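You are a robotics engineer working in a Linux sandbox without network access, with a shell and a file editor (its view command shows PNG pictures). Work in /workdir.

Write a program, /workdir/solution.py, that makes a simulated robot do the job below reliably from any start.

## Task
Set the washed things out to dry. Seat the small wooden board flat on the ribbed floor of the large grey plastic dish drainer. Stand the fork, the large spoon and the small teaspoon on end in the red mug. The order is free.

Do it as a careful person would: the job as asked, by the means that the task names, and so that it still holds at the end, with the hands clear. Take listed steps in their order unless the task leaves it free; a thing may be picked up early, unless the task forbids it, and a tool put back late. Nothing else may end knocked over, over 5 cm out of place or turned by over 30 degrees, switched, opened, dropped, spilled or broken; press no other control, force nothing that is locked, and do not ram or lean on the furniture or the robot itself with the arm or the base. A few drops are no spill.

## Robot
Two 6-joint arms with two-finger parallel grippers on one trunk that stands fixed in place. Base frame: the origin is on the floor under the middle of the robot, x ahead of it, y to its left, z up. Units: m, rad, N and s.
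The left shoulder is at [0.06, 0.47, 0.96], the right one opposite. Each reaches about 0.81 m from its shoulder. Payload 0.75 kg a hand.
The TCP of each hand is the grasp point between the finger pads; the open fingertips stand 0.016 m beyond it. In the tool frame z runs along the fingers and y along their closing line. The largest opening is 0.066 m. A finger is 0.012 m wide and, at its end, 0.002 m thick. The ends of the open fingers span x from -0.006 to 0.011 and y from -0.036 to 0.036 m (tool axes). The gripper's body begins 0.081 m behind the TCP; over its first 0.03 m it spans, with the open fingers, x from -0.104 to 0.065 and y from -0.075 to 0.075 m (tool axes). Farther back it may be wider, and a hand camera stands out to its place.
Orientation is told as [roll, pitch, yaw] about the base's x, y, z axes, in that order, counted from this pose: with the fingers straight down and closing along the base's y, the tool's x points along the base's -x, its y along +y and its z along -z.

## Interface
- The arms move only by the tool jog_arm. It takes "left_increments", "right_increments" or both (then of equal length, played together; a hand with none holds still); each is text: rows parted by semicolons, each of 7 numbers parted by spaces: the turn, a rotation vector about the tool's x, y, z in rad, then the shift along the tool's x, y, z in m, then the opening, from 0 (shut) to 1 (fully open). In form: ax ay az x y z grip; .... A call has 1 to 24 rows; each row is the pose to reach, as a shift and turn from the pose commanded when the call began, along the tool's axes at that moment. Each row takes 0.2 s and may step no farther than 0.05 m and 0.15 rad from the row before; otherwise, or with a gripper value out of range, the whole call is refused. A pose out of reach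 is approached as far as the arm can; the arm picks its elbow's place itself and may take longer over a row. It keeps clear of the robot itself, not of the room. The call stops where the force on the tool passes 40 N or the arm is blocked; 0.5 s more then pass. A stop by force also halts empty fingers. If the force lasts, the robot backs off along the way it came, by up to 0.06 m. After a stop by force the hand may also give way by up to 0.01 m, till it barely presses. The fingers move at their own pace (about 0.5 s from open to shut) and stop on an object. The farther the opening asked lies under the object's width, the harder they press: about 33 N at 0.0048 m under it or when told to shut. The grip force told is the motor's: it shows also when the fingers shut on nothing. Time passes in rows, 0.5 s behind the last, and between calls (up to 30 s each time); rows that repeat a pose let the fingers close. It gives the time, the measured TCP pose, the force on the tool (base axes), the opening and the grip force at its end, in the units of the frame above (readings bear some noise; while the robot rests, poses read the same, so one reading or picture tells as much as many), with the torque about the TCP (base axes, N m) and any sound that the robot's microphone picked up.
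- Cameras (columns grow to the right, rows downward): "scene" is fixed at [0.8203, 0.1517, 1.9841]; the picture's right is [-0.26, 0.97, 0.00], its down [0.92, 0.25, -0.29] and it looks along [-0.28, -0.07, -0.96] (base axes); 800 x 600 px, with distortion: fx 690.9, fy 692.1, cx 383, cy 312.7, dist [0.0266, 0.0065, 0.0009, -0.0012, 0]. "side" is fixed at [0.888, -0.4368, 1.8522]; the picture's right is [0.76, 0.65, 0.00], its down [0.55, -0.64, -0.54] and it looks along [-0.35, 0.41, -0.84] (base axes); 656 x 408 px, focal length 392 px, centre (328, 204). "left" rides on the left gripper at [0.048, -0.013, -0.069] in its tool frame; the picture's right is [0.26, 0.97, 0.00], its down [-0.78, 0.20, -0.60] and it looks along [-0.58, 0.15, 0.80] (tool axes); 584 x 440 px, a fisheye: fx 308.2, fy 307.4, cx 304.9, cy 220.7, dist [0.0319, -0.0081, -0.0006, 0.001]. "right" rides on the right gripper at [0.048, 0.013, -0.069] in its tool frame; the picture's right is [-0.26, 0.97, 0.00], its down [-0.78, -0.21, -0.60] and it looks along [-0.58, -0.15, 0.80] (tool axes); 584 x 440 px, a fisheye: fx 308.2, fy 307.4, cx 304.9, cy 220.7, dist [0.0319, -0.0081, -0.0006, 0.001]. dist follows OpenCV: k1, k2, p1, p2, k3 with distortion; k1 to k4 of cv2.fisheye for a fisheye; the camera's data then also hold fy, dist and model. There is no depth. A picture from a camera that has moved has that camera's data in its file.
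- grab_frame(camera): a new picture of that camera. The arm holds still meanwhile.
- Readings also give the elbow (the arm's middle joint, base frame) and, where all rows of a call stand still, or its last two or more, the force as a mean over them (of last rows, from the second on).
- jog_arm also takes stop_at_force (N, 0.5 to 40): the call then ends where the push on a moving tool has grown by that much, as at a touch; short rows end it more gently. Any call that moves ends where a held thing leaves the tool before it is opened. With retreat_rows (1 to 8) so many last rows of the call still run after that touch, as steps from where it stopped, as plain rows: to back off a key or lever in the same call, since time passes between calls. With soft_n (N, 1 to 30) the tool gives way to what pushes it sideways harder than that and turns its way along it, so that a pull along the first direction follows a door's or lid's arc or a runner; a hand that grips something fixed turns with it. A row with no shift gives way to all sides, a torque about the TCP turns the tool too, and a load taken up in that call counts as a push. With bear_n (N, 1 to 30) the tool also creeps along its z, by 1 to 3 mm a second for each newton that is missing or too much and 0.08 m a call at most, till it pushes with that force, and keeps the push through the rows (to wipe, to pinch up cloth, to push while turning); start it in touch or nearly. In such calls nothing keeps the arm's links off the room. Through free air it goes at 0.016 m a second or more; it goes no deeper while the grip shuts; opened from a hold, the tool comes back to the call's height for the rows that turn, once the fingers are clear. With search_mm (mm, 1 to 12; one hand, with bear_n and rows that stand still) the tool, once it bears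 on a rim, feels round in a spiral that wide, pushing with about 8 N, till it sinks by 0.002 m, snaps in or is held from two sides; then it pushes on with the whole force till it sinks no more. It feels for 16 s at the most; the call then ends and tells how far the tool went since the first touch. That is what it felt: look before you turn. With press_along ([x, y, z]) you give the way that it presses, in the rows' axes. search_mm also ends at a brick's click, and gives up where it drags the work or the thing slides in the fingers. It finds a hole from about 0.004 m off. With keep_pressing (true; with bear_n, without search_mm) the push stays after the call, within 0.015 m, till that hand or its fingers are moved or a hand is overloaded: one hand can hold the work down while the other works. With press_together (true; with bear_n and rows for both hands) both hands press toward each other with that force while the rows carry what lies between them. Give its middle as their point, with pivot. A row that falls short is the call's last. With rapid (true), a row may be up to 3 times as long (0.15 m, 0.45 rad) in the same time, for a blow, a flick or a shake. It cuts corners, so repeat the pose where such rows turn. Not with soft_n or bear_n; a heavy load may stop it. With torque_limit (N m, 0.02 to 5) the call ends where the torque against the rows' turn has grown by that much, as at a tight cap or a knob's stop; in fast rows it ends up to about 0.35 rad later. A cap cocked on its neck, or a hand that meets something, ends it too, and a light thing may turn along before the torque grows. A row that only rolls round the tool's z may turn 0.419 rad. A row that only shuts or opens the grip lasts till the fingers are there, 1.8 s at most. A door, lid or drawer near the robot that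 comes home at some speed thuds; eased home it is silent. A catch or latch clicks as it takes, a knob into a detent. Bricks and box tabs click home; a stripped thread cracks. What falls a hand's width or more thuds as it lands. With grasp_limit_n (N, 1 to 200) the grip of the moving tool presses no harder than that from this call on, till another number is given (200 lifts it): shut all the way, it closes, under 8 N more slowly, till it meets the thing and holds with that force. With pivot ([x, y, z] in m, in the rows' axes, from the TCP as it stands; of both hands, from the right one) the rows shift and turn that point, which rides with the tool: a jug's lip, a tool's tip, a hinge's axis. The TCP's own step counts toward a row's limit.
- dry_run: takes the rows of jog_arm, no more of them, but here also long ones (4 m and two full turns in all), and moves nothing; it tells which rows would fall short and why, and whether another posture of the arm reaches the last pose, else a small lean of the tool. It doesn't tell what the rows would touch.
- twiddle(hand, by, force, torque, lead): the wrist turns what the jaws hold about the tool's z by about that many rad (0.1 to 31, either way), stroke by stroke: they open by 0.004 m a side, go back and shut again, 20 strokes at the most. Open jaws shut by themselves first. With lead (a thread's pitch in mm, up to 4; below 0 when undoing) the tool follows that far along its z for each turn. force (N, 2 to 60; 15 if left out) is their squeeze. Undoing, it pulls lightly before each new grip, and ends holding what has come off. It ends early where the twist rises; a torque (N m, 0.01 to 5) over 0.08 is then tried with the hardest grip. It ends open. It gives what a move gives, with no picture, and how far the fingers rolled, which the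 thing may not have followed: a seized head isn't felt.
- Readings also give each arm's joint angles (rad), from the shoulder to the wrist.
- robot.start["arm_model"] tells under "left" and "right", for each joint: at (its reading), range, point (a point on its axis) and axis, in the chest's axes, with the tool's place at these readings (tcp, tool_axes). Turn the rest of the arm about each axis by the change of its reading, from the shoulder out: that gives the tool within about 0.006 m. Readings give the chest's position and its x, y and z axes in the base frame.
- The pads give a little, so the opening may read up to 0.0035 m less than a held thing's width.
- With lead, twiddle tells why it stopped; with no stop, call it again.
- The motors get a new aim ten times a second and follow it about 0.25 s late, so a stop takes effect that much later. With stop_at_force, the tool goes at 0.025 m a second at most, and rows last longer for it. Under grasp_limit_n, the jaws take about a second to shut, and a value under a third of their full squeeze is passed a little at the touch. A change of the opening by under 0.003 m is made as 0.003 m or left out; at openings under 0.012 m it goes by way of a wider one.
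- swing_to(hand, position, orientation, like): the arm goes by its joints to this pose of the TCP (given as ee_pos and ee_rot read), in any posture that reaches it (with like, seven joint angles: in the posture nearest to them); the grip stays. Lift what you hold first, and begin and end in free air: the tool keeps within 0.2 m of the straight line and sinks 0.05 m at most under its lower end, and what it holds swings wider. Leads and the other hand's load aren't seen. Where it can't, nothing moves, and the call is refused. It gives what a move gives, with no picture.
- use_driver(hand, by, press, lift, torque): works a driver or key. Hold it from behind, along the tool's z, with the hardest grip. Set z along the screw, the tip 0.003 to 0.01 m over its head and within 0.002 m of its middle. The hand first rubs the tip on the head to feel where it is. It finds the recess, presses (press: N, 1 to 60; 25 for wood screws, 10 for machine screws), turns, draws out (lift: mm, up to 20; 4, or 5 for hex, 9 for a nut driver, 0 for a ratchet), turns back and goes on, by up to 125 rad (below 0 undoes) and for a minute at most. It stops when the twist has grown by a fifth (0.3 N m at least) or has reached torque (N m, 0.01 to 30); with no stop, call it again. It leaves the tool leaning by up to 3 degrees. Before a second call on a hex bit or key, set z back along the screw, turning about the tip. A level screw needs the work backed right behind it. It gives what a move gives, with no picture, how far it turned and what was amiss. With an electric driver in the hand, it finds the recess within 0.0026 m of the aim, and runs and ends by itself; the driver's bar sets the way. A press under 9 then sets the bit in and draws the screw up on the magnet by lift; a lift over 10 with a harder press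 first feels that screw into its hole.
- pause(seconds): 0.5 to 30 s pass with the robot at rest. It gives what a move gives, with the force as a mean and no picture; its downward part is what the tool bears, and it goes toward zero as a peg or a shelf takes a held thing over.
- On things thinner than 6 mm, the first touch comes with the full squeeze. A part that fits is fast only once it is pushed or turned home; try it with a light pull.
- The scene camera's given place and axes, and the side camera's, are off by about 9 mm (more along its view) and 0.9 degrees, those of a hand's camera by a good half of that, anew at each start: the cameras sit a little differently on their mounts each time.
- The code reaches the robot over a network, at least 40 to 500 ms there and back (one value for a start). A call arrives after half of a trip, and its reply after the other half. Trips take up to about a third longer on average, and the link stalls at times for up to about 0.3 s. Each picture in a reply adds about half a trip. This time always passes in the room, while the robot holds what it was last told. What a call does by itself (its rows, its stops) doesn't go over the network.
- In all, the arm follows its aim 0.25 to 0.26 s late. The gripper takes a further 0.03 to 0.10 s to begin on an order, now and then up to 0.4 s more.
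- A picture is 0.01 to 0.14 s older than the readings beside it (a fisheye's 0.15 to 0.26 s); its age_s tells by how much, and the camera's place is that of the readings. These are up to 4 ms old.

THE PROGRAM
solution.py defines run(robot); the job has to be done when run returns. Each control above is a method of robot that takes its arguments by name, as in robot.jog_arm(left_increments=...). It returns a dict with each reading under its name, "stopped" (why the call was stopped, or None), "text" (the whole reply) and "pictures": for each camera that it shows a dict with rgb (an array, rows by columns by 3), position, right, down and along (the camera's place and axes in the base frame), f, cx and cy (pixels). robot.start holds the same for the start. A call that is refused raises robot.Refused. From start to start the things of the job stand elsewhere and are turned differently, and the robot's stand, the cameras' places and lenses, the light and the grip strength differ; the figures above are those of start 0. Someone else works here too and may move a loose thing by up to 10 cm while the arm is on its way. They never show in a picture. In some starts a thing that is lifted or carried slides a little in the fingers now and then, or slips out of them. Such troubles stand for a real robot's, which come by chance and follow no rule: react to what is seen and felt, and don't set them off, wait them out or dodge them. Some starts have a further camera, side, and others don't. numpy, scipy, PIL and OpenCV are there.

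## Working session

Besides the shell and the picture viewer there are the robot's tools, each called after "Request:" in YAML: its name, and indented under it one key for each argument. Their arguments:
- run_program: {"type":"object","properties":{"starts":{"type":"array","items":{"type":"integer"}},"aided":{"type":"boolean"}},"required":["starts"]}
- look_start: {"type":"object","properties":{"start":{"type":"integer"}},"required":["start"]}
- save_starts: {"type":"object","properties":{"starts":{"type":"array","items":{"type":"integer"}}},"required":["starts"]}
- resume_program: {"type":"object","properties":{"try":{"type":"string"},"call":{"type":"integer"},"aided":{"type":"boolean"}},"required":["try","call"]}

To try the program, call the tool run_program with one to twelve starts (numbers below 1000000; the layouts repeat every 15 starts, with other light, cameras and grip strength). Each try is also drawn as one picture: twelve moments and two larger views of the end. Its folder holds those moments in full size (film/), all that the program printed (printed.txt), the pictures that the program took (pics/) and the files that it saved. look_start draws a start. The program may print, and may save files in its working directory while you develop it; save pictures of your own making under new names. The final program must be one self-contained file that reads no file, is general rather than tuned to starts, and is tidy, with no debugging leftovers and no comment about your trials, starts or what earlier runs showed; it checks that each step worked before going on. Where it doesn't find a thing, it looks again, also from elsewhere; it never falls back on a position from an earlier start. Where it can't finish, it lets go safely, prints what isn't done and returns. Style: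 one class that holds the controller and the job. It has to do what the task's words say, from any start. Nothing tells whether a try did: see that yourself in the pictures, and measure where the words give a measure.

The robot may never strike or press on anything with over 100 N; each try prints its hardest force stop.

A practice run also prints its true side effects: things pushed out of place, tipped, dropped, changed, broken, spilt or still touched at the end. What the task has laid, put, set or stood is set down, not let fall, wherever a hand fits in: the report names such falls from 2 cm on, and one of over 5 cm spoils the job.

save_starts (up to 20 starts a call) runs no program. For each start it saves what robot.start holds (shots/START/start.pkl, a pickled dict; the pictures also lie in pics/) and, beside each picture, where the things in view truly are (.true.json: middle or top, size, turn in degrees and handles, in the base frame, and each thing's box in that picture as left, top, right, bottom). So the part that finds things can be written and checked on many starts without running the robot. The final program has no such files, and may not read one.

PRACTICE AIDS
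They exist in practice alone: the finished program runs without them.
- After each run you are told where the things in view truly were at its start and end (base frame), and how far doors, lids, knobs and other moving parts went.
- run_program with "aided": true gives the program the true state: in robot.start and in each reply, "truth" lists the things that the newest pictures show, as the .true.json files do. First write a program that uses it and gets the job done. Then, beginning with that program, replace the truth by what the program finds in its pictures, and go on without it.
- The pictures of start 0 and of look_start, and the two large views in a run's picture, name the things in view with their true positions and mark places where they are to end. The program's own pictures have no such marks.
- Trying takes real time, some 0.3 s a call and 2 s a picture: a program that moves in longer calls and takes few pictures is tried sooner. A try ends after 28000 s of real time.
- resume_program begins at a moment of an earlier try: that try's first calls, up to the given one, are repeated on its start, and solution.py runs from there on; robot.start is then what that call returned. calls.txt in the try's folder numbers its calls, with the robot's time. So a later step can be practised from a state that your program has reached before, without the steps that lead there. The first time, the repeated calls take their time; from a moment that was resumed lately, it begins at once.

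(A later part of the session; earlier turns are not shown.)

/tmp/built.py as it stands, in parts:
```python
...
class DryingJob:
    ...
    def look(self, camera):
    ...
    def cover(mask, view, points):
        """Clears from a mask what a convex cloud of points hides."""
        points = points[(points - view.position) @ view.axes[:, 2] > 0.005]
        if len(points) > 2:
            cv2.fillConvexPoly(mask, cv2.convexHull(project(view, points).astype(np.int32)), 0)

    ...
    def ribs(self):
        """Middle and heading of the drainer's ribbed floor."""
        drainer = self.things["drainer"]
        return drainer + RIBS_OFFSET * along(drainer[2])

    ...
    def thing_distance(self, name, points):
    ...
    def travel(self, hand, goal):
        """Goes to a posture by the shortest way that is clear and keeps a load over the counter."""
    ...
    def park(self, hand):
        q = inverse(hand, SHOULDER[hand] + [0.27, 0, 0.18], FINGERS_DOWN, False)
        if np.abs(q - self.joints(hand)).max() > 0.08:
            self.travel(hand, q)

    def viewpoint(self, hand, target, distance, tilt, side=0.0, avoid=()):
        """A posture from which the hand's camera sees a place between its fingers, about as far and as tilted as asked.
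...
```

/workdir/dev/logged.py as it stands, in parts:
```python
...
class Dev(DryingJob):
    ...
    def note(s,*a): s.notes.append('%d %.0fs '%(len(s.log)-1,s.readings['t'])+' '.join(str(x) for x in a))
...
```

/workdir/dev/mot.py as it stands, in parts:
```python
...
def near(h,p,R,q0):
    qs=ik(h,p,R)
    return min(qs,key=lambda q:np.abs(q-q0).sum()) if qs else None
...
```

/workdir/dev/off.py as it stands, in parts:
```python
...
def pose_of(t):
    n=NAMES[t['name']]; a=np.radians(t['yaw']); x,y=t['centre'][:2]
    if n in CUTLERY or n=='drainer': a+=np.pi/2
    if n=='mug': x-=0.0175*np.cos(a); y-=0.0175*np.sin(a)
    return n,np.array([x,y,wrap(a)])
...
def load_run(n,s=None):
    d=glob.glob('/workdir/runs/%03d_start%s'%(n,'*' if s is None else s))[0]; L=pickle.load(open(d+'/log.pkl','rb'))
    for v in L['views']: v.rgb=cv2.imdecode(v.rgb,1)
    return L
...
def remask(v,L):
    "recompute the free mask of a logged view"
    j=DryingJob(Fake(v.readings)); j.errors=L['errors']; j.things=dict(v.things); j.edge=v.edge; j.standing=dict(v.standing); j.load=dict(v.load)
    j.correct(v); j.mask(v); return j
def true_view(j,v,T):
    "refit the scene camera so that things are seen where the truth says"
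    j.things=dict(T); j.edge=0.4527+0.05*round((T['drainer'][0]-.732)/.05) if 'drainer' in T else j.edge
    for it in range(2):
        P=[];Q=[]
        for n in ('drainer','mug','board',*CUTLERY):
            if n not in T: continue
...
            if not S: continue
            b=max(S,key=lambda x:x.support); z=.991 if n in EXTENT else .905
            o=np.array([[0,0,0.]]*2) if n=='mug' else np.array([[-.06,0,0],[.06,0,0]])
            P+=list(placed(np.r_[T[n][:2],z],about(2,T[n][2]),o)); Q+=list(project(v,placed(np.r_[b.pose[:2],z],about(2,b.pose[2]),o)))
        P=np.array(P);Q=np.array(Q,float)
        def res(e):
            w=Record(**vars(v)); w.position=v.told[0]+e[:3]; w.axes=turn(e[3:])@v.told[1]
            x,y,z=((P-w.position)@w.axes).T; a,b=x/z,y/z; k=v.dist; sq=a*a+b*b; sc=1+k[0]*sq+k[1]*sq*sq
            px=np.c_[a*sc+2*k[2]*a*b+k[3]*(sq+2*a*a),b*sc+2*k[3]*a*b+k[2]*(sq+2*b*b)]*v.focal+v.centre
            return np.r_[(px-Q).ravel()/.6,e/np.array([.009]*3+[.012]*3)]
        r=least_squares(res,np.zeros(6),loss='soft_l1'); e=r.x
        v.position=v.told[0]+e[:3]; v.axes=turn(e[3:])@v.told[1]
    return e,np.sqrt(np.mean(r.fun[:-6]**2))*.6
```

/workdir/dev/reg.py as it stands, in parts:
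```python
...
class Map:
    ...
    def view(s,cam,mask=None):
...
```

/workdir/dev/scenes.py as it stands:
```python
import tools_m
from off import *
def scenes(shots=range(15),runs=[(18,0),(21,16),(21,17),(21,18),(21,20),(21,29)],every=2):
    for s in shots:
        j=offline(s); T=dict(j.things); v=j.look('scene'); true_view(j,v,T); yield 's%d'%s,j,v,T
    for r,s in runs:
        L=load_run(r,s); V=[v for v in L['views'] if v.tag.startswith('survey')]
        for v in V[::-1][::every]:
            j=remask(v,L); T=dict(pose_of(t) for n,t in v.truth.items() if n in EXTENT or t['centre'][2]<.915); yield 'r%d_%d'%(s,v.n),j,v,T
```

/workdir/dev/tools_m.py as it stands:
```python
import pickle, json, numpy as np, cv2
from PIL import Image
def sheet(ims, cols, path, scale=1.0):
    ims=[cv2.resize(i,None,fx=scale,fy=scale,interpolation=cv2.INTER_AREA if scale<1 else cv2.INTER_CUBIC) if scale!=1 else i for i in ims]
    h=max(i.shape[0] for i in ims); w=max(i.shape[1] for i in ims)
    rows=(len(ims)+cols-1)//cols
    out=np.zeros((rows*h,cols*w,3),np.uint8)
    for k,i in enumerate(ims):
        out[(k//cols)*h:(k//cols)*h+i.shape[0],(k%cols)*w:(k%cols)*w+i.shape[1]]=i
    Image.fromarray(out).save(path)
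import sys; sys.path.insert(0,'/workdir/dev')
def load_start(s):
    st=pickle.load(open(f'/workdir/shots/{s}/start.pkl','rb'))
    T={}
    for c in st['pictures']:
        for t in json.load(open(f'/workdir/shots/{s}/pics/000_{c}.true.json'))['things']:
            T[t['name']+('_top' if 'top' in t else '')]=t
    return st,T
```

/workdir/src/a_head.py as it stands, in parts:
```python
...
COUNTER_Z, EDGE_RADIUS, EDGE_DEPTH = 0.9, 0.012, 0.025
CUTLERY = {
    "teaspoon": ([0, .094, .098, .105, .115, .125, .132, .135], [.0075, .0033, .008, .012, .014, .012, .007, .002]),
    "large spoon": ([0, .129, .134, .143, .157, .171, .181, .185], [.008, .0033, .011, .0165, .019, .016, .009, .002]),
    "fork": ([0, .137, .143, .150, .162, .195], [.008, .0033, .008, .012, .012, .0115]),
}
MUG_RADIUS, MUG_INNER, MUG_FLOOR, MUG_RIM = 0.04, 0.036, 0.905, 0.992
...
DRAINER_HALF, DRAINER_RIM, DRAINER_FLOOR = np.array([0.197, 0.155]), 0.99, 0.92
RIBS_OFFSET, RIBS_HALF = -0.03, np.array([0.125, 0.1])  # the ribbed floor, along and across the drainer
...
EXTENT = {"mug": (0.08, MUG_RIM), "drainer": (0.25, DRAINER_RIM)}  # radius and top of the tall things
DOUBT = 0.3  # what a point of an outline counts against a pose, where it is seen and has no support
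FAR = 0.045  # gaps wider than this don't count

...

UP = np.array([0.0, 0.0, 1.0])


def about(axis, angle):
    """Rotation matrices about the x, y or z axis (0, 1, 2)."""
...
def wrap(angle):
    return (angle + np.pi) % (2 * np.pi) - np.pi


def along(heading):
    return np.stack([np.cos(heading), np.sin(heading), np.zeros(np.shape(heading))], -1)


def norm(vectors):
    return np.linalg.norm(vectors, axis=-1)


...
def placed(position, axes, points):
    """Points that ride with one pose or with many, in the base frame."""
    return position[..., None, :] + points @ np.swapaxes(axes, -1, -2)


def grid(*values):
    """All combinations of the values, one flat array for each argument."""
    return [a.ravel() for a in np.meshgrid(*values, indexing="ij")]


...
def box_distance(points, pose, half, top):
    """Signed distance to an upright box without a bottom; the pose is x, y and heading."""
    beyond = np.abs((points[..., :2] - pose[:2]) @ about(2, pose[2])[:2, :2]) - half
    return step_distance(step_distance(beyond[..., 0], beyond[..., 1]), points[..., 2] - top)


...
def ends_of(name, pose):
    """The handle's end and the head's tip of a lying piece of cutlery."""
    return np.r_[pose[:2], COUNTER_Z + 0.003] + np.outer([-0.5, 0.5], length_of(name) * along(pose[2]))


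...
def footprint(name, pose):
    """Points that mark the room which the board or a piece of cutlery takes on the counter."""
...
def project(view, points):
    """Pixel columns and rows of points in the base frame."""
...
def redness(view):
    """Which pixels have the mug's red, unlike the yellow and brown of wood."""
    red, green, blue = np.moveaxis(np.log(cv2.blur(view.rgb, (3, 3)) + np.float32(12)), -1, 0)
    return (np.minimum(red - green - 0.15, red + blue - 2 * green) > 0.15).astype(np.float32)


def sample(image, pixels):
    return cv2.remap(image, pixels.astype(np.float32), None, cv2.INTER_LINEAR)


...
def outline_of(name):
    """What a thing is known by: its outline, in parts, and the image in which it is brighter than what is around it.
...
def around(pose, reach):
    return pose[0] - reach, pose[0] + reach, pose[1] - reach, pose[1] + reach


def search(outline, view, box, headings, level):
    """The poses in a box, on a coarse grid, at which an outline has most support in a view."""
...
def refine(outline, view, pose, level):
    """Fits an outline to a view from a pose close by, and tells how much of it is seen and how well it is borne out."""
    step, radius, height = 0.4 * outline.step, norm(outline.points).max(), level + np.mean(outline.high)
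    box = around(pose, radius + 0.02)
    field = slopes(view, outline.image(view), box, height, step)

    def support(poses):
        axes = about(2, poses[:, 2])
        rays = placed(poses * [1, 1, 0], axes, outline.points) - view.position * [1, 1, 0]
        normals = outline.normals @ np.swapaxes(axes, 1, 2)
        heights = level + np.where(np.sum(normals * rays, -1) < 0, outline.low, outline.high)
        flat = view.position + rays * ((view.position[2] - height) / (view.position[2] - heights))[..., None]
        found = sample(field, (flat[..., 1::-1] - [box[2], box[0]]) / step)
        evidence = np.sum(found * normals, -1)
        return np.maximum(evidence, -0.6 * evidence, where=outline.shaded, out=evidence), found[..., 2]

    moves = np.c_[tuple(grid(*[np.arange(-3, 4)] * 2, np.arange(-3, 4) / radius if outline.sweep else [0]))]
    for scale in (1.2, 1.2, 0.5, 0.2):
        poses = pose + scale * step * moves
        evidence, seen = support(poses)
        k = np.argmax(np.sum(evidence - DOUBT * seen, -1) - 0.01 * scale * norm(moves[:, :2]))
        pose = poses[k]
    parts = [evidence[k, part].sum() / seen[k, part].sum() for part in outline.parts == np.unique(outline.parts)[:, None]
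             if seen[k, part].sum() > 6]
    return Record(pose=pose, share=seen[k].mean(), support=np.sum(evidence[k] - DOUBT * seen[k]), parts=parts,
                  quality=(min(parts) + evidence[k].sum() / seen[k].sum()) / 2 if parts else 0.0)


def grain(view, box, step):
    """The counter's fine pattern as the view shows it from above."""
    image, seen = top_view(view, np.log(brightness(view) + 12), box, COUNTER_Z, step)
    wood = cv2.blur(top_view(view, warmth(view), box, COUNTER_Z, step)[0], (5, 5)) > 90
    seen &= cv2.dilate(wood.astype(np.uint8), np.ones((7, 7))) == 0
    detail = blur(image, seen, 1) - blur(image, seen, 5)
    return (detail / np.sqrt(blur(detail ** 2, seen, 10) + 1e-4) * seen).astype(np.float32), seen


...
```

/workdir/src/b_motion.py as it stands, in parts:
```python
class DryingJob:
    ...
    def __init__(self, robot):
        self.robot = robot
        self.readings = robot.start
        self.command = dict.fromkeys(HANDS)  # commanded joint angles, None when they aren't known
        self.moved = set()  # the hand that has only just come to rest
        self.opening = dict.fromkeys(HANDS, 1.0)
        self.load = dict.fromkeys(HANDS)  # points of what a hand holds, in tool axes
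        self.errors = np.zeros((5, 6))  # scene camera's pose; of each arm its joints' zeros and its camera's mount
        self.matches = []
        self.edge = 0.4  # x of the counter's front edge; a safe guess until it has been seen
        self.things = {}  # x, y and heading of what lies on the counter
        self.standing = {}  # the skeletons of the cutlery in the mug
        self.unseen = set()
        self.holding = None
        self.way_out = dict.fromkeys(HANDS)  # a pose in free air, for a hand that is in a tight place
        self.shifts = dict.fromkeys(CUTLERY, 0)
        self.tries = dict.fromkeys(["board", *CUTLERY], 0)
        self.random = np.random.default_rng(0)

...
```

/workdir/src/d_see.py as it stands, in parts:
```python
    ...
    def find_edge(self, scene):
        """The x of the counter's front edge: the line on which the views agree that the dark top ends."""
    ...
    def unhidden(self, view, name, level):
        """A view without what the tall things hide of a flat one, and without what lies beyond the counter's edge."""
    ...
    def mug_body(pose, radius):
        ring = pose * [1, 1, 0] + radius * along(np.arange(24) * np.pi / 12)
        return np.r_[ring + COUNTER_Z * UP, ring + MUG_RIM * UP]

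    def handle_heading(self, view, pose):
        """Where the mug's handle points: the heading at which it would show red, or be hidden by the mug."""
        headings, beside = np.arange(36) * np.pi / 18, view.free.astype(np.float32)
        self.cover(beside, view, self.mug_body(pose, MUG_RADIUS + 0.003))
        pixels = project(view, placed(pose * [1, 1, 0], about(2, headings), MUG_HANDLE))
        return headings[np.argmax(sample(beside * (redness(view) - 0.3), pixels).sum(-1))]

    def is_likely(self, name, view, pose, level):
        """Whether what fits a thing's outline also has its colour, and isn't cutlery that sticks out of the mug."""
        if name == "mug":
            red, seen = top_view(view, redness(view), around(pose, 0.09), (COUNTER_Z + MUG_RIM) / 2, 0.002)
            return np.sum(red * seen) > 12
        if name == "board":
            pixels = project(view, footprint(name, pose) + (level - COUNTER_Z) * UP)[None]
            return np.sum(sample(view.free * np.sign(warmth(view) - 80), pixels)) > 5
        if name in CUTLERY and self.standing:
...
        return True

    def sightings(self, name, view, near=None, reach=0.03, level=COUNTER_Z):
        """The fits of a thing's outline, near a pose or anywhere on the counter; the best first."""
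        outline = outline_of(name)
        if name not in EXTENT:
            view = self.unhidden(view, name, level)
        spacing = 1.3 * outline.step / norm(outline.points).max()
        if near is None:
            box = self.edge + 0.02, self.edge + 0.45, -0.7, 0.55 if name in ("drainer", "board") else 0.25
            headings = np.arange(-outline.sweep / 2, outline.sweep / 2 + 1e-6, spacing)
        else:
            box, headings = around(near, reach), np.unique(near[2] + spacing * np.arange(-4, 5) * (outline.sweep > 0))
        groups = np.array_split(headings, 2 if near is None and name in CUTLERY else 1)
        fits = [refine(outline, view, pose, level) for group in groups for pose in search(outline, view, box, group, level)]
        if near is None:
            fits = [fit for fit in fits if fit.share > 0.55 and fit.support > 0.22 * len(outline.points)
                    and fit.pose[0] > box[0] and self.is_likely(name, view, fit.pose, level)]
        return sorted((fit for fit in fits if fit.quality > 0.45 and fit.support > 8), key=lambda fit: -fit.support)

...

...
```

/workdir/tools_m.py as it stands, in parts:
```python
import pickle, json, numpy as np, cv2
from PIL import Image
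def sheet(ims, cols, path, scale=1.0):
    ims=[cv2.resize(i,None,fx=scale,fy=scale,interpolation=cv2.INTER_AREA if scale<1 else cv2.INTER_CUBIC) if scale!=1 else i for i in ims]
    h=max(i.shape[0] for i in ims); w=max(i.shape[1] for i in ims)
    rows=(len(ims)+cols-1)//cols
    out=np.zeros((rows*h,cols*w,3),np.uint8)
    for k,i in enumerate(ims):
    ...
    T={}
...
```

```bash
cd /workdir
python - <<'E'
s=open('/workdir/src/d_see.py').read()
a=s.index('            share = (view.position[2] - MUG_RIM)'); b=s.index('        return True\n\n    def sightings')
s=s[:a]+'''            beside, mug = np.ones(view.free.shape, np.float32), self.things["mug"]
            self.cover(beside, view, np.r_[self.mug_body(mug, MUG_RADIUS), self.mug_body(mug, 0.08)[24:] + 0.11 * UP])
            return sample(beside, project(view, ends_of(name, pose))[None]).any()
'''+s[b:]
s+='''
    def find(self, name, view, near, reach=0.03):
        fits = self.sightings(name, view, near, reach)
        return fits[0].pose if fits else None
'''
open('/workdir/src/d_see.py','w').write(s)
E
cat > t_.py <<'E'
import tools_m,sys
from scenes import *
ims=[]
for r,s in [(18,0),(21,16),(21,17),(21,18),(21,20),(21,29)]:
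    L=load_run(r,s); o=[]
    for v in L['views']:
        w=v.tag.split(' ',1)
        if w[0] in('take','draw','pinch','stand'):
            n={'pinch':'board','stand':'mug'}.get(w[0],w[1]); j=remask(v,L); T=pose_of(v.truth[n])[1]
            S=j.sightings(n,v,T,.12 if n=='mug' else .03)
            if S:
                d=S[0].pose-T; o.append('%d%s%s q%.1f s%.0f v%.1f (%.0f %.0f %.0f)'%(v.n,v.camera[0],n[0].upper(),S[0].quality,S[0].support,S[0].share,d[0]*1e3,d[1]*1e3,d[2]*57.3))
            else:
                x=refine(outline_of(n),j.unhidden(v,n,.9),T,.9); o.append('%d%s%s NONE q%.1f s%.0f v%.1f'%(v.n,v.camera[0],n[0].upper(),x.quality,x.support,x.share)); ims.append(cv2.resize(v.rgb,(584,440)))
    print(s,'; '.join(o))
if ims: sheet(ims[:12],4,'/tmp/a.png',.8)
E
python t_.py
```

```text
0 40lB q0.8 s47 v0.7 (-6 3 -0); 42lB q0.8 s35 v0.5 (-7 3 -1); 55lB q0.8 s43 v0.6 (-6 3 1); 57lB q0.7 s30 v0.4 (-6 2 0); 97rL q0.8 s77 v1.0 (-2 3 1); 99rL NONE q0.0 s4 v0.0; 107rT q0.9 s50 v0.8 (-1 4 0); 110rT q0.8 s45 v0.8 (-0 3 0); 117lT NONE q0.1 s-5 v0.3; 135rL q0.8 s73 v1.0 (-3 3 1); 137rL q0.7 s51 v0.7 (-2 3 1); 152rF q0.9 s65 v0.7 (0 4 0); 154rF q0.9 s63 v0.7 (0 4 0); 161lF NONE q0.1 s-2 v0.1; 179rL q0.8 s73 v0.9 (-0 4 0); 181rL q0.9 s65 v0.8 (1 4 -0); 190lL NONE q0.2 s-2 v0.2
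16 39lB q0.7 s45 v0.7 (-4 8 0); 41lB q0.7 s35 v0.5 (-3 7 -1); 59sB q1.0 s52 v0.6 (-0 5 0); 61sB q1.0 s52 v0.6 (-0 5 0); 83rL q0.8 s63 v0.8 (2 5 1); 86rL q0.7 s57 v0.7 (7 4 0); 94lM q0.6 s32 v1.0 (3 4 0); 116rT q0.5 s26 v1.0 (4 4 1); 118rT q0.5 s27 v1.0 (3 4 1); 129rT q0.5 s44 v1.0 (-25 -7 -0); 133rT q0.9 s30 v0.5 (4 5 1); 135rT q0.9 s31 v0.5 (3 4 0); 150rT q0.8 s58 v1.0 (4 5 0); 152rT q0.8 s55 v1.0 (4 6 0); 158lM q0.5 s24 v1.0 (2 5 0); 180rF q0.8 s65 v0.8 (3 5 0); 182rF q0.8 s65 v0.8 (2 5 0); 189lM q0.5 s26 v1.0 (3 4 0)
17 40lB q0.9 s45 v0.5 (-1 -4 -1); 42lB q0.9 s29 v0.4 (1 -5 -0); 61sB q0.9 s50 v0.6 (1 -5 -1); 63sB q0.9 s50 v0.6 (1 -5 -1); 85rT q0.9 s30 v0.5 (-3 -12 -0); 87rT q0.9 s26 v0.4 (-3 -13 -0); 96rT q0.7 s56 v1.0 (-2 -10 -1); 98rT q0.9 s45 v0.8 (-2 -10 -1); 107rT q0.9 s28 v0.5 (-2 -13 -0); 109rT q0.9 s26 v0.4 (-3 -14 -1); 123rF q0.8 s69 v0.8 (-0 -3 -1); 125rF q0.8 s68 v0.8 (-0 -3 -1); 133lM q0.6 s36 v1.0 (-1 -6 0); 155rT q0.8 s58 v1.0 (-4 -13 -0); 157rT q0.8 s56 v1.0 (-4 -12 -1); 164lM q0.6 s32 v1.0 (-1 -6 0)
18 40lB NONE q0.4 s31 v0.6; 42lB q0.9 s31 v0.4 (-3 1 1); 57sB q0.9 s50 v0.6 (-4 1 -1); 61sB q0.9 s50 v0.6 (-4 1 -1); 84rL q0.8 s60 v0.8 (-28 -4 -1); 87rL q0.8 s36 v0.5 (-12 -3 -1); 95rT q0.8 s60 v1.0 (-6 -1 -1); 99rT q0.8 s53 v1.0 (-4 -4 -1); 106lM q0.7 s40 v1.0 (-1 -1 0); 128rF q0.8 s65 v0.8 (-9 4 -0); 130rF q0.8 s66 v0.8 (-10 3 0); 136lM q0.6 s35 v1.0 (-1 -1 0)
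20 38rB q0.8 s50 v0.7 (-10 2 0); 42rB q0.8 s41 v0.6 (-9 2 1); 58sB q0.9 s44 v0.6 (-12 2 1); 60sB q0.9 s44 v0.6 (-12 2 1); 83rT q0.7 s45 v0.9 (-8 2 1); 86rT q0.8 s40 v0.8 (-8 3 1); 94lM q0.5 s19 v0.8 (-7 4 0); 117rL q0.9 s72 v0.9 (-7 2 -0); 119rL q0.9 s70 v0.9 (-7 3 -0); 126lM NONE q0.0 s0 v0.0; 148rF q0.7 s63 v0.8 (-9 6 -1); 154rF q0.7 s66 v0.8 (-8 2 -0); 156rF q0.6 s42 v0.6 (-11 -3 -0); 163lM q0.5 s15 v0.8 (-8 4 0)
29 39lB q0.8 s48 v0.7 (1 -4 -1); 41lB q0.9 s45 v0.6 (6 -6 -1); 57sB q0.9 s51 v0.6 (6 -5 -1); 59sB q0.9 s51 v0.6 (6 -5 -1); 82rT q0.8 s56 v1.0 (-4 -8 -1); 84rT q0.8 s54 v1.0 (-3 -10 -1); 91lM NONE q0.0 s1 v0.1; 113rL q0.9 s70 v0.9 (4 -9 -1); 115rL q0.8 s64 v0.9 (5 -9 -1); 126rL q0.9 s67 v0.8 (4 -9 -1); 128rL q0.8 s62 v0.8 (4 -9 -1); 139rL q0.9 s70 v0.8 (8 -7 -2); 142rL q0.8 s60 v0.8 (4 -10 -2); 153rL q0.9 s66 v0.8 (5 -8 -1); 155rL q0.8 s60 v0.8 (5 -11 -1); 164lM NONE q0.0 s0 v0.0; 186rF q0.8 s62 v0.8 (-8 -11 -1); 188rF q0.7 s58 v0.8 (-10 -12 -1); 195lM q0.5 s15 v0.7 (1 -6 0)
```

```bash
cd /workdir; cat > t_.py <<'E'
import tools_m,sys
from scenes import *
ims=[]
for s,k,n in [(18,40,'board'),(20,126,'mug'),(29,91,'mug'),(29,164,'mug'),(29,195,'mug'),(16,158,'mug')]:
    L=load_run(21,s); v=[v for v in L['views'] if v.n==k][0]; j=remask(v,L); T=pose_of(v.truth[n])[1]
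    im=v.rgb.copy(); u=j.unhidden(v,n,.9) if n=='board' else v; c,_=cv2.findContours(u.free,cv2.RETR_LIST,cv2.CHAIN_APPROX_NONE); cv2.drawContours(im,c,-1,(0,255,0),1)
    o=outline_of(n)
    for p in project(v,placed(np.r_[T[:2],.9+np.mean(o.high)],about(2,T[2]),o.points)): cv2.circle(im,(int(p[0]),int(p[1])),1,(255,255,0),-1)
    print(s,k,v.position,T, norm(v.position-np.r_[T[:2],.992]),refine(o,u,T,.9).parts)
    ims.append(im)
sheet(ims,3,'/tmp/a.png',1)
E
python t_.py
```

```text
18 40 [0.482 0.093 1.015] [0.557 0.042 1.239] 0.09308888194834876 [0.9073005362308217, 0.1381737786753338, 0.9230266257187754]
20 126 [ 0.327 -0.033  1.023] [ 0.495 -0.31  -0.471] 0.32574854246944 []
29 91 [0.426 0.032 1.073] [ 0.639 -0.193  1.222] 0.3207803075572653 [0.38627534125384616, 0.6173732164718535]
29 164 [0.449 0.206 1.183] [ 0.639 -0.193  1.222] 0.48213896060300776 [0.23466691844768206, 0.49360762542697617]
29 195 [0.502 0.085 1.073] [ 0.639 -0.193  1.222] 0.32100105697660675 [0.4560106900721353, 0.581131430489663]
16 158 [0.335 0.053 1.121] [ 0.522 -0.192 -2.915] 0.3339148501925563 [0.6249538039112161, 0.47319230410451146]
```

View /tmp/a.png

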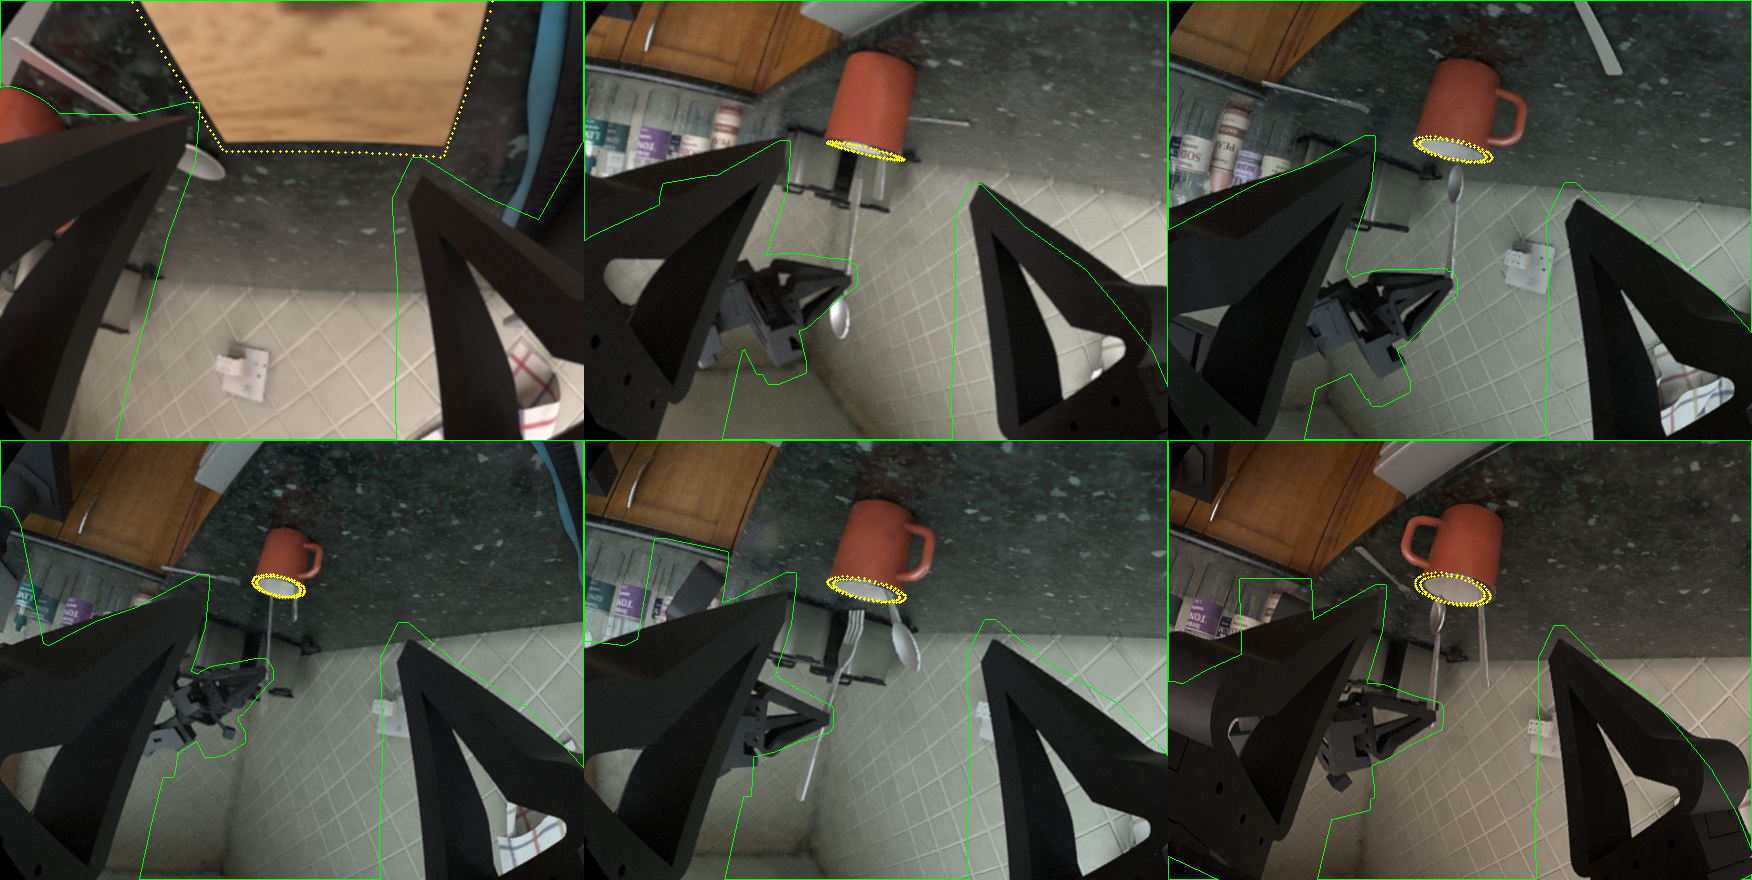

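```bash
cd /workdir; python - <<'E'
s=open('/workdir/src/a_head.py').read()
a=s.index('    parts = [evidence[k, part]'); b=s.index('def grain(')
s=s[:a]+'''    evidence, seen = evidence[k], seen[k]
    parts = [evidence[part].sum() / seen[part].sum() for part in outline.parts == np.unique(outline.parts)[:, None]
             if seen[part].mean() > 0.3]
    return Record(pose=pose, share=seen.mean(), support=np.sum(evidence - DOUBT * seen),
                  average=evidence.sum() / (seen.sum() + 1), least=min(parts, default=0.0))


def fits_of(outline, view, box, headings, level):
    """The fits of an outline in a box, at headings between two bounds."""
    count = int((headings[1] - headings[0]) * norm(outline.points).max() / (1.3 * outline.step)) + 1
    return [refine(outline, view, pose, level) for pose in search(outline, view, box, np.linspace(*headings, count), level)]


'''+s[b:]
s=s.replace('''FAR = 0.045''','''THINGS = ("drainer", "mug", "board", *CUTLERY)
FAR = 0.045''')
open('/workdir/src/a_head.py','w').write(s)
s=open('/workdir/src/d_see.py').read()
s=s[:s.index('    def sightings(')]+'''    def sightings(self, name, view, level=COUNTER_Z):
        """The fits of a thing's outline anywhere on the counter, or on the drainer's floor; the best first."""
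        outline, shown = outline_of(name), view if name in EXTENT else self.unhidden(view, name, level)
        box = self.edge + 0.02, self.edge + 0.45, -0.7, 0.25 if name in CUTLERY else 0.55
        ranges = [(-np.pi, 0), (0, np.pi)] if name in CUTLERY else [(-outline.sweep / 2, outline.sweep / 2)]
        fits = [fit for headings in ranges
                for fit in fits_of(outline, shown, box if level == COUNTER_Z else around(self.ribs(), 0.08), headings, level)]
        return sorted((fit for fit in fits if fit.share > 0.55 and fit.support > 0.22 * len(outline.points)
                       and fit.average + fit.least > 0.9 and fit.pose[0] > box[0]
                       and self.is_likely(name, shown, fit.pose, level)), key=lambda fit: -fit.support)

    def find(self, name, view, near, level=COUNTER_Z):
        """The fit of the board or of a piece of cutlery close to where it is expected, or None."""
        outline, shown = outline_of(name), self.unhidden(view, name, level)
        fits = fits_of(outline, shown, around(near, 0.03), (near[2] - 0.2, near[2] + 0.2), level)
        fit = max(fits + [refine(outline, shown, near, level)], key=lambda fit: fit.support - 100 * norm(fit.pose[:2] - near[:2]))
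        return fit if fit.average > 0.5 and fit.support > 8 else None

    def find_mug_wall(self, view):
        """Where the mug stands, by its red wall as it is seen from the side, or None."""
        red, pose = view.free * cv2.GaussianBlur(2 * redness(view) - 1, (0, 0), 1), self.things["mug"]
        across, height = grid(np.arcsin(np.linspace(-0.95, 0.95, 7)), np.linspace(COUNTER_Z + 0.008, MUG_RIM - 0.008, 7))
        wall = MUG_RADIUS * along(across) + np.outer(height, UP)
        beside = np.r_[wall[::7] - 0.012 * UP, wall[6::7] + 0.009 * UP, wall[:7] * [0, 1.14, 1], wall[-7:] * [0, 1.14, 1]]
        for spacing, count in ((0.005, 26), (0.001, 6)):
            poses = pose + spacing * np.c_[tuple(grid(*[np.arange(-count, count + 1)] * 2, [0]))]
            axes = about(2, np.arctan2(view.position[1] - poses[:, 1], view.position[0] - poses[:, 0]))
            inside, outside = (sample(red, project(view, placed(poses * [1, 1, 0], axes, points))).mean(-1) for points in (wall, beside))
            score = 2 * inside - outside
            pose = poses[score > score.max() - 0.05].mean(0) if score.max() > 1.8 else poses[np.argmax(score)]
        return pose if score.max() > 1.8 else None

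    def move_mug(self, view, pose):
        for name in self.standing:
            self.standing[name] = self.standing[name] + np.r_[pose[:2] - self.things["mug"][:2], 0]
        self.things["mug"] = np.r_[pose[:2], self.handle_heading(view, pose)]

    def spot(self, view, names):
        """Searches a view for these things, and notes where it finds them. One piece of cutlery can't be two."""
        for name in ("drainer", "mug", "board"):
            for fit in self.sightings(name, view)[:1] if name in names else ():
                if name == "mug":
                    self.move_mug(view, fit.pose)
                else:
                    self.things[name] = fit.pose
        taken = (self.things.keys() & CUTLERY.keys()) - set(names)
        fits = [(name, fit) for name in CUTLERY if name in names for fit in self.sightings(name, view)]
        for name, fit in sorted(fits, key=lambda pair: -pair[1].support):
            shaft = np.linspace(*ends_of(name, fit.pose), 10)
            if name not in taken and all(np.sum(self.thing_distance(piece, shaft) < 0) < 4 for piece in taken):
                self.standing.pop(name, None)
                self.things[name] = fit.pose
                taken.add(name)

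    def check_board(self, scene):
        """Notes where the board lies flat on the ribs: the scene camera and the left one must agree on its level."""
        if self.seated is not None and self.find("board", scene, self.seated, DRAINER_FLOOR):
            return
        self.seated = None
        for first in self.sightings("board", scene, DRAINER_FLOOR)[:1]:
            self.travel("left", self.viewpoint("left", np.r_[first.pose[:2], DRAINER_FLOOR], 0.24, 0.3))
            second = self.find("board", self.look("left"), first.pose, DRAINER_FLOOR)
            self.park("left")
            self.note("  board", first, second)
            if (second and second.least > 0.4 and norm(second.pose[:2] - first.pose[:2]) < 0.012
                    and box_distance(footprint("board", first.pose), self.ribs(), RIBS_HALF, 2.0).max() < 0.015):
                self.seated = first.pose

    def missing(self):
        return [name for name in THINGS if name not in self.things and name not in self.standing
                and not (name == "board" and self.seated is not None)]

    def survey(self):
        """Finds the things anew. For those that the scene camera doesn't show, the hands look from other places."""
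        scene = self.look("scene")
        self.spot(scene, THINGS)
        if "drainer" in self.things and "board" not in self.things:
            self.check_board(scene)
        if not self.missing() or self.searches.count(self.missing()) > 1:
            return
        for hand, ahead, y in LOOKOUTS:
            self.travel(hand, self.viewpoint(hand, np.array([self.edge + ahead, y, COUNTER_Z]), 0.3, 0.0))
            self.spot(self.look(hand), self.missing())
            self.park(hand)
            if not self.missing():
                return
        self.searches.append(self.missing())
'''
open('/workdir/src/d_see.py','w').write(s)
s=open('/workdir/src/a_head.py').read()
s=s.replace('''
UP = np.array''','''# Where the hands search for what the scene camera doesn't show: hand, distance from the counter's edge, and y.
LOOKOUTS = (("right", 0.12, -0.3), ("right", 0.12, -0.1), ("right", 0.12, -0.52), ("right", 0.28, -0.3),
            ("left", 0.12, 0.02), ("left", 0.28, 0.3))

UP = np.array''',1)
open('/workdir/src/a_head.py','w').write(s)
s=open('/workdir/src/b_motion.py').read()
s=s.replace('''        self.unseen = set()
''','''        self.seated = None  # the board's pose on the ribs, once it has been seen to lie flat there
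        self.searches = []  # for each search that was in vain, what it didn't find
''')
open('/workdir/src/b_motion.py','w').write(s)
s=open('/workdir/dev/off.py').read()
s=s.replace("""            S=[x for x in j.sightings(n,v,T[n]) if x.share>.6 and x.quality>.45]""","""            S=[x for x in fits_of(outline_of(n),v if n in EXTENT else j.unhidden(v,n,.9),around(T[n],.03),(T[n][2]-.1*(n!='mug'),T[n][2]+.1*(n!='mug')),.9) if x.share>.6 and x.average+x.least>.9]""")
open('/workdir/dev/off.py','w').write(s)
E
cat > t_.py <<'E'
import tools_m,sys
from scenes import *
for r,s in [(18,0),(21,16),(21,17),(21,18),(21,20),(21,29)]:
    L=load_run(r,s); o=[]
    for v in L['views']:
        w=v.tag.split(' ',1)
        if w[0]=='stand' or (r==18 and w[0]=='take' and v.camera=='left'):
            j=remask(v,L); T=pose_of(v.truth['mug'])[1]; j.things['mug']=T+[.05,-.04,0]; t=time.time(); p=j.find_mug_wall(v)
            o.append('%d %s'%(v.n,None if p is None else (((p-T)[:2]*1000).round(),round(float(wrap(j.handle_heading(v,p)-T[2])),1))))
        if v.tag=='board out':
            j=remask(v,L); T=pose_of(v.truth['board'])[1]; j.things.pop('board',0)
            f=j.sightings('board',v,DRAINER_FLOOR)[:1] if v.camera=='scene' else [j.find('board',v,T,DRAINER_FLOOR)]
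            o+=['%s %s a%.2f l%.2f v%.1f'%(v.camera,((x.pose-T)[:2]*1000).round(),x.average,x.least,x.share) for x in f if x]
        if w[0]=='draw':
            j=remask(v,L); T=pose_of(v.truth[w[1]])[1]; x=j.find(w[1],v,T); o.append('d%s'%(None if x is None else ((x.pose-T)[:2]*1000).round()))
    V=[v for v in L['views'] if v.tag.startswith('calib')]
    for v in V: j=remask(v,L)
    j.matches=[(v,) for v in V[1:]]; v=[v for v in L['views'] if v.tag.startswith('surv')][0]; j2=remask(v,L); T=pose_of(v.truth['board'])[1]
    j2.edge=e=j.find_edge(V[0]); j2.things={}; b=j2.find('board',v,T).pose
    print(s,'; '.join(o),'edge-board err %.1f'%(1000*((e-b[0])-(0.4527+.05*(s==29)-T[0]))))
E
python t_.py
```

```text
0 d[-6.  3.]; d[-7.  3.]; d[-6.  3.]; d[-7.  3.]; left [-4.  4.] a0.76 l0.50 v1.0; scene [-6.  2.] a0.90 l0.89 v0.9; 117 (array([ 6., -7.]), -0.0); 161 (array([ 6., -6.]), -0.0); 190 (array([ 13., -15.]), -0.0) edge-board err 6.5
16 d[-4.  8.]; d[-3.  7.]; left [-2.  9.] a0.86 l0.73 v0.7; 94 (array([4., 1.]), -0.1); 158 (array([3., 2.]), -0.1); 189 (array([4., 1.]), -0.1) edge-board err 4.6
17 d[-1. -4.]; d[ 1. -5.]; left [ 4. -7.] a0.94 l0.95 v0.6; scene [ 8. -4.] a0.95 l0.95 v0.6; 133 (array([ 1., -9.]), 0.0); 164 (array([ 1., -9.]), 0.0) edge-board err 2.1
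18 d[-10.   2.]; d[-3.  1.]; left [-4.  1.] a0.91 l0.88 v0.5; scene [-0.  1.] a0.89 l0.84 v0.8; 106 (array([-0., -2.]), 0.1); 136 (array([-0., -2.]), 0.1) edge-board err 2.5
20 d[-10.   2.]; d[-9.  2.]; left [-7.  6.] a0.89 l0.81 v0.7; scene [-11.   3.] a0.85 l0.76 v1.0; 94 (array([-6.,  2.]), 2.2); 126 (array([-4., -3.]), 2.2); 163 (array([-7.,  1.]), 2.2) edge-board err 5.7
29 d[ 1. -4.]; d[ 6. -6.]; left [ 9. -9.] a0.92 l0.91 v0.8; scene [13. -9.] a0.92 l0.91 v0.6; 91 (array([ 4., -5.]), -0.0); 164 (array([ 3., -8.]), -0.0); 195 (array([ 4., -7.]), -0.0) edge-board err -0.5
```

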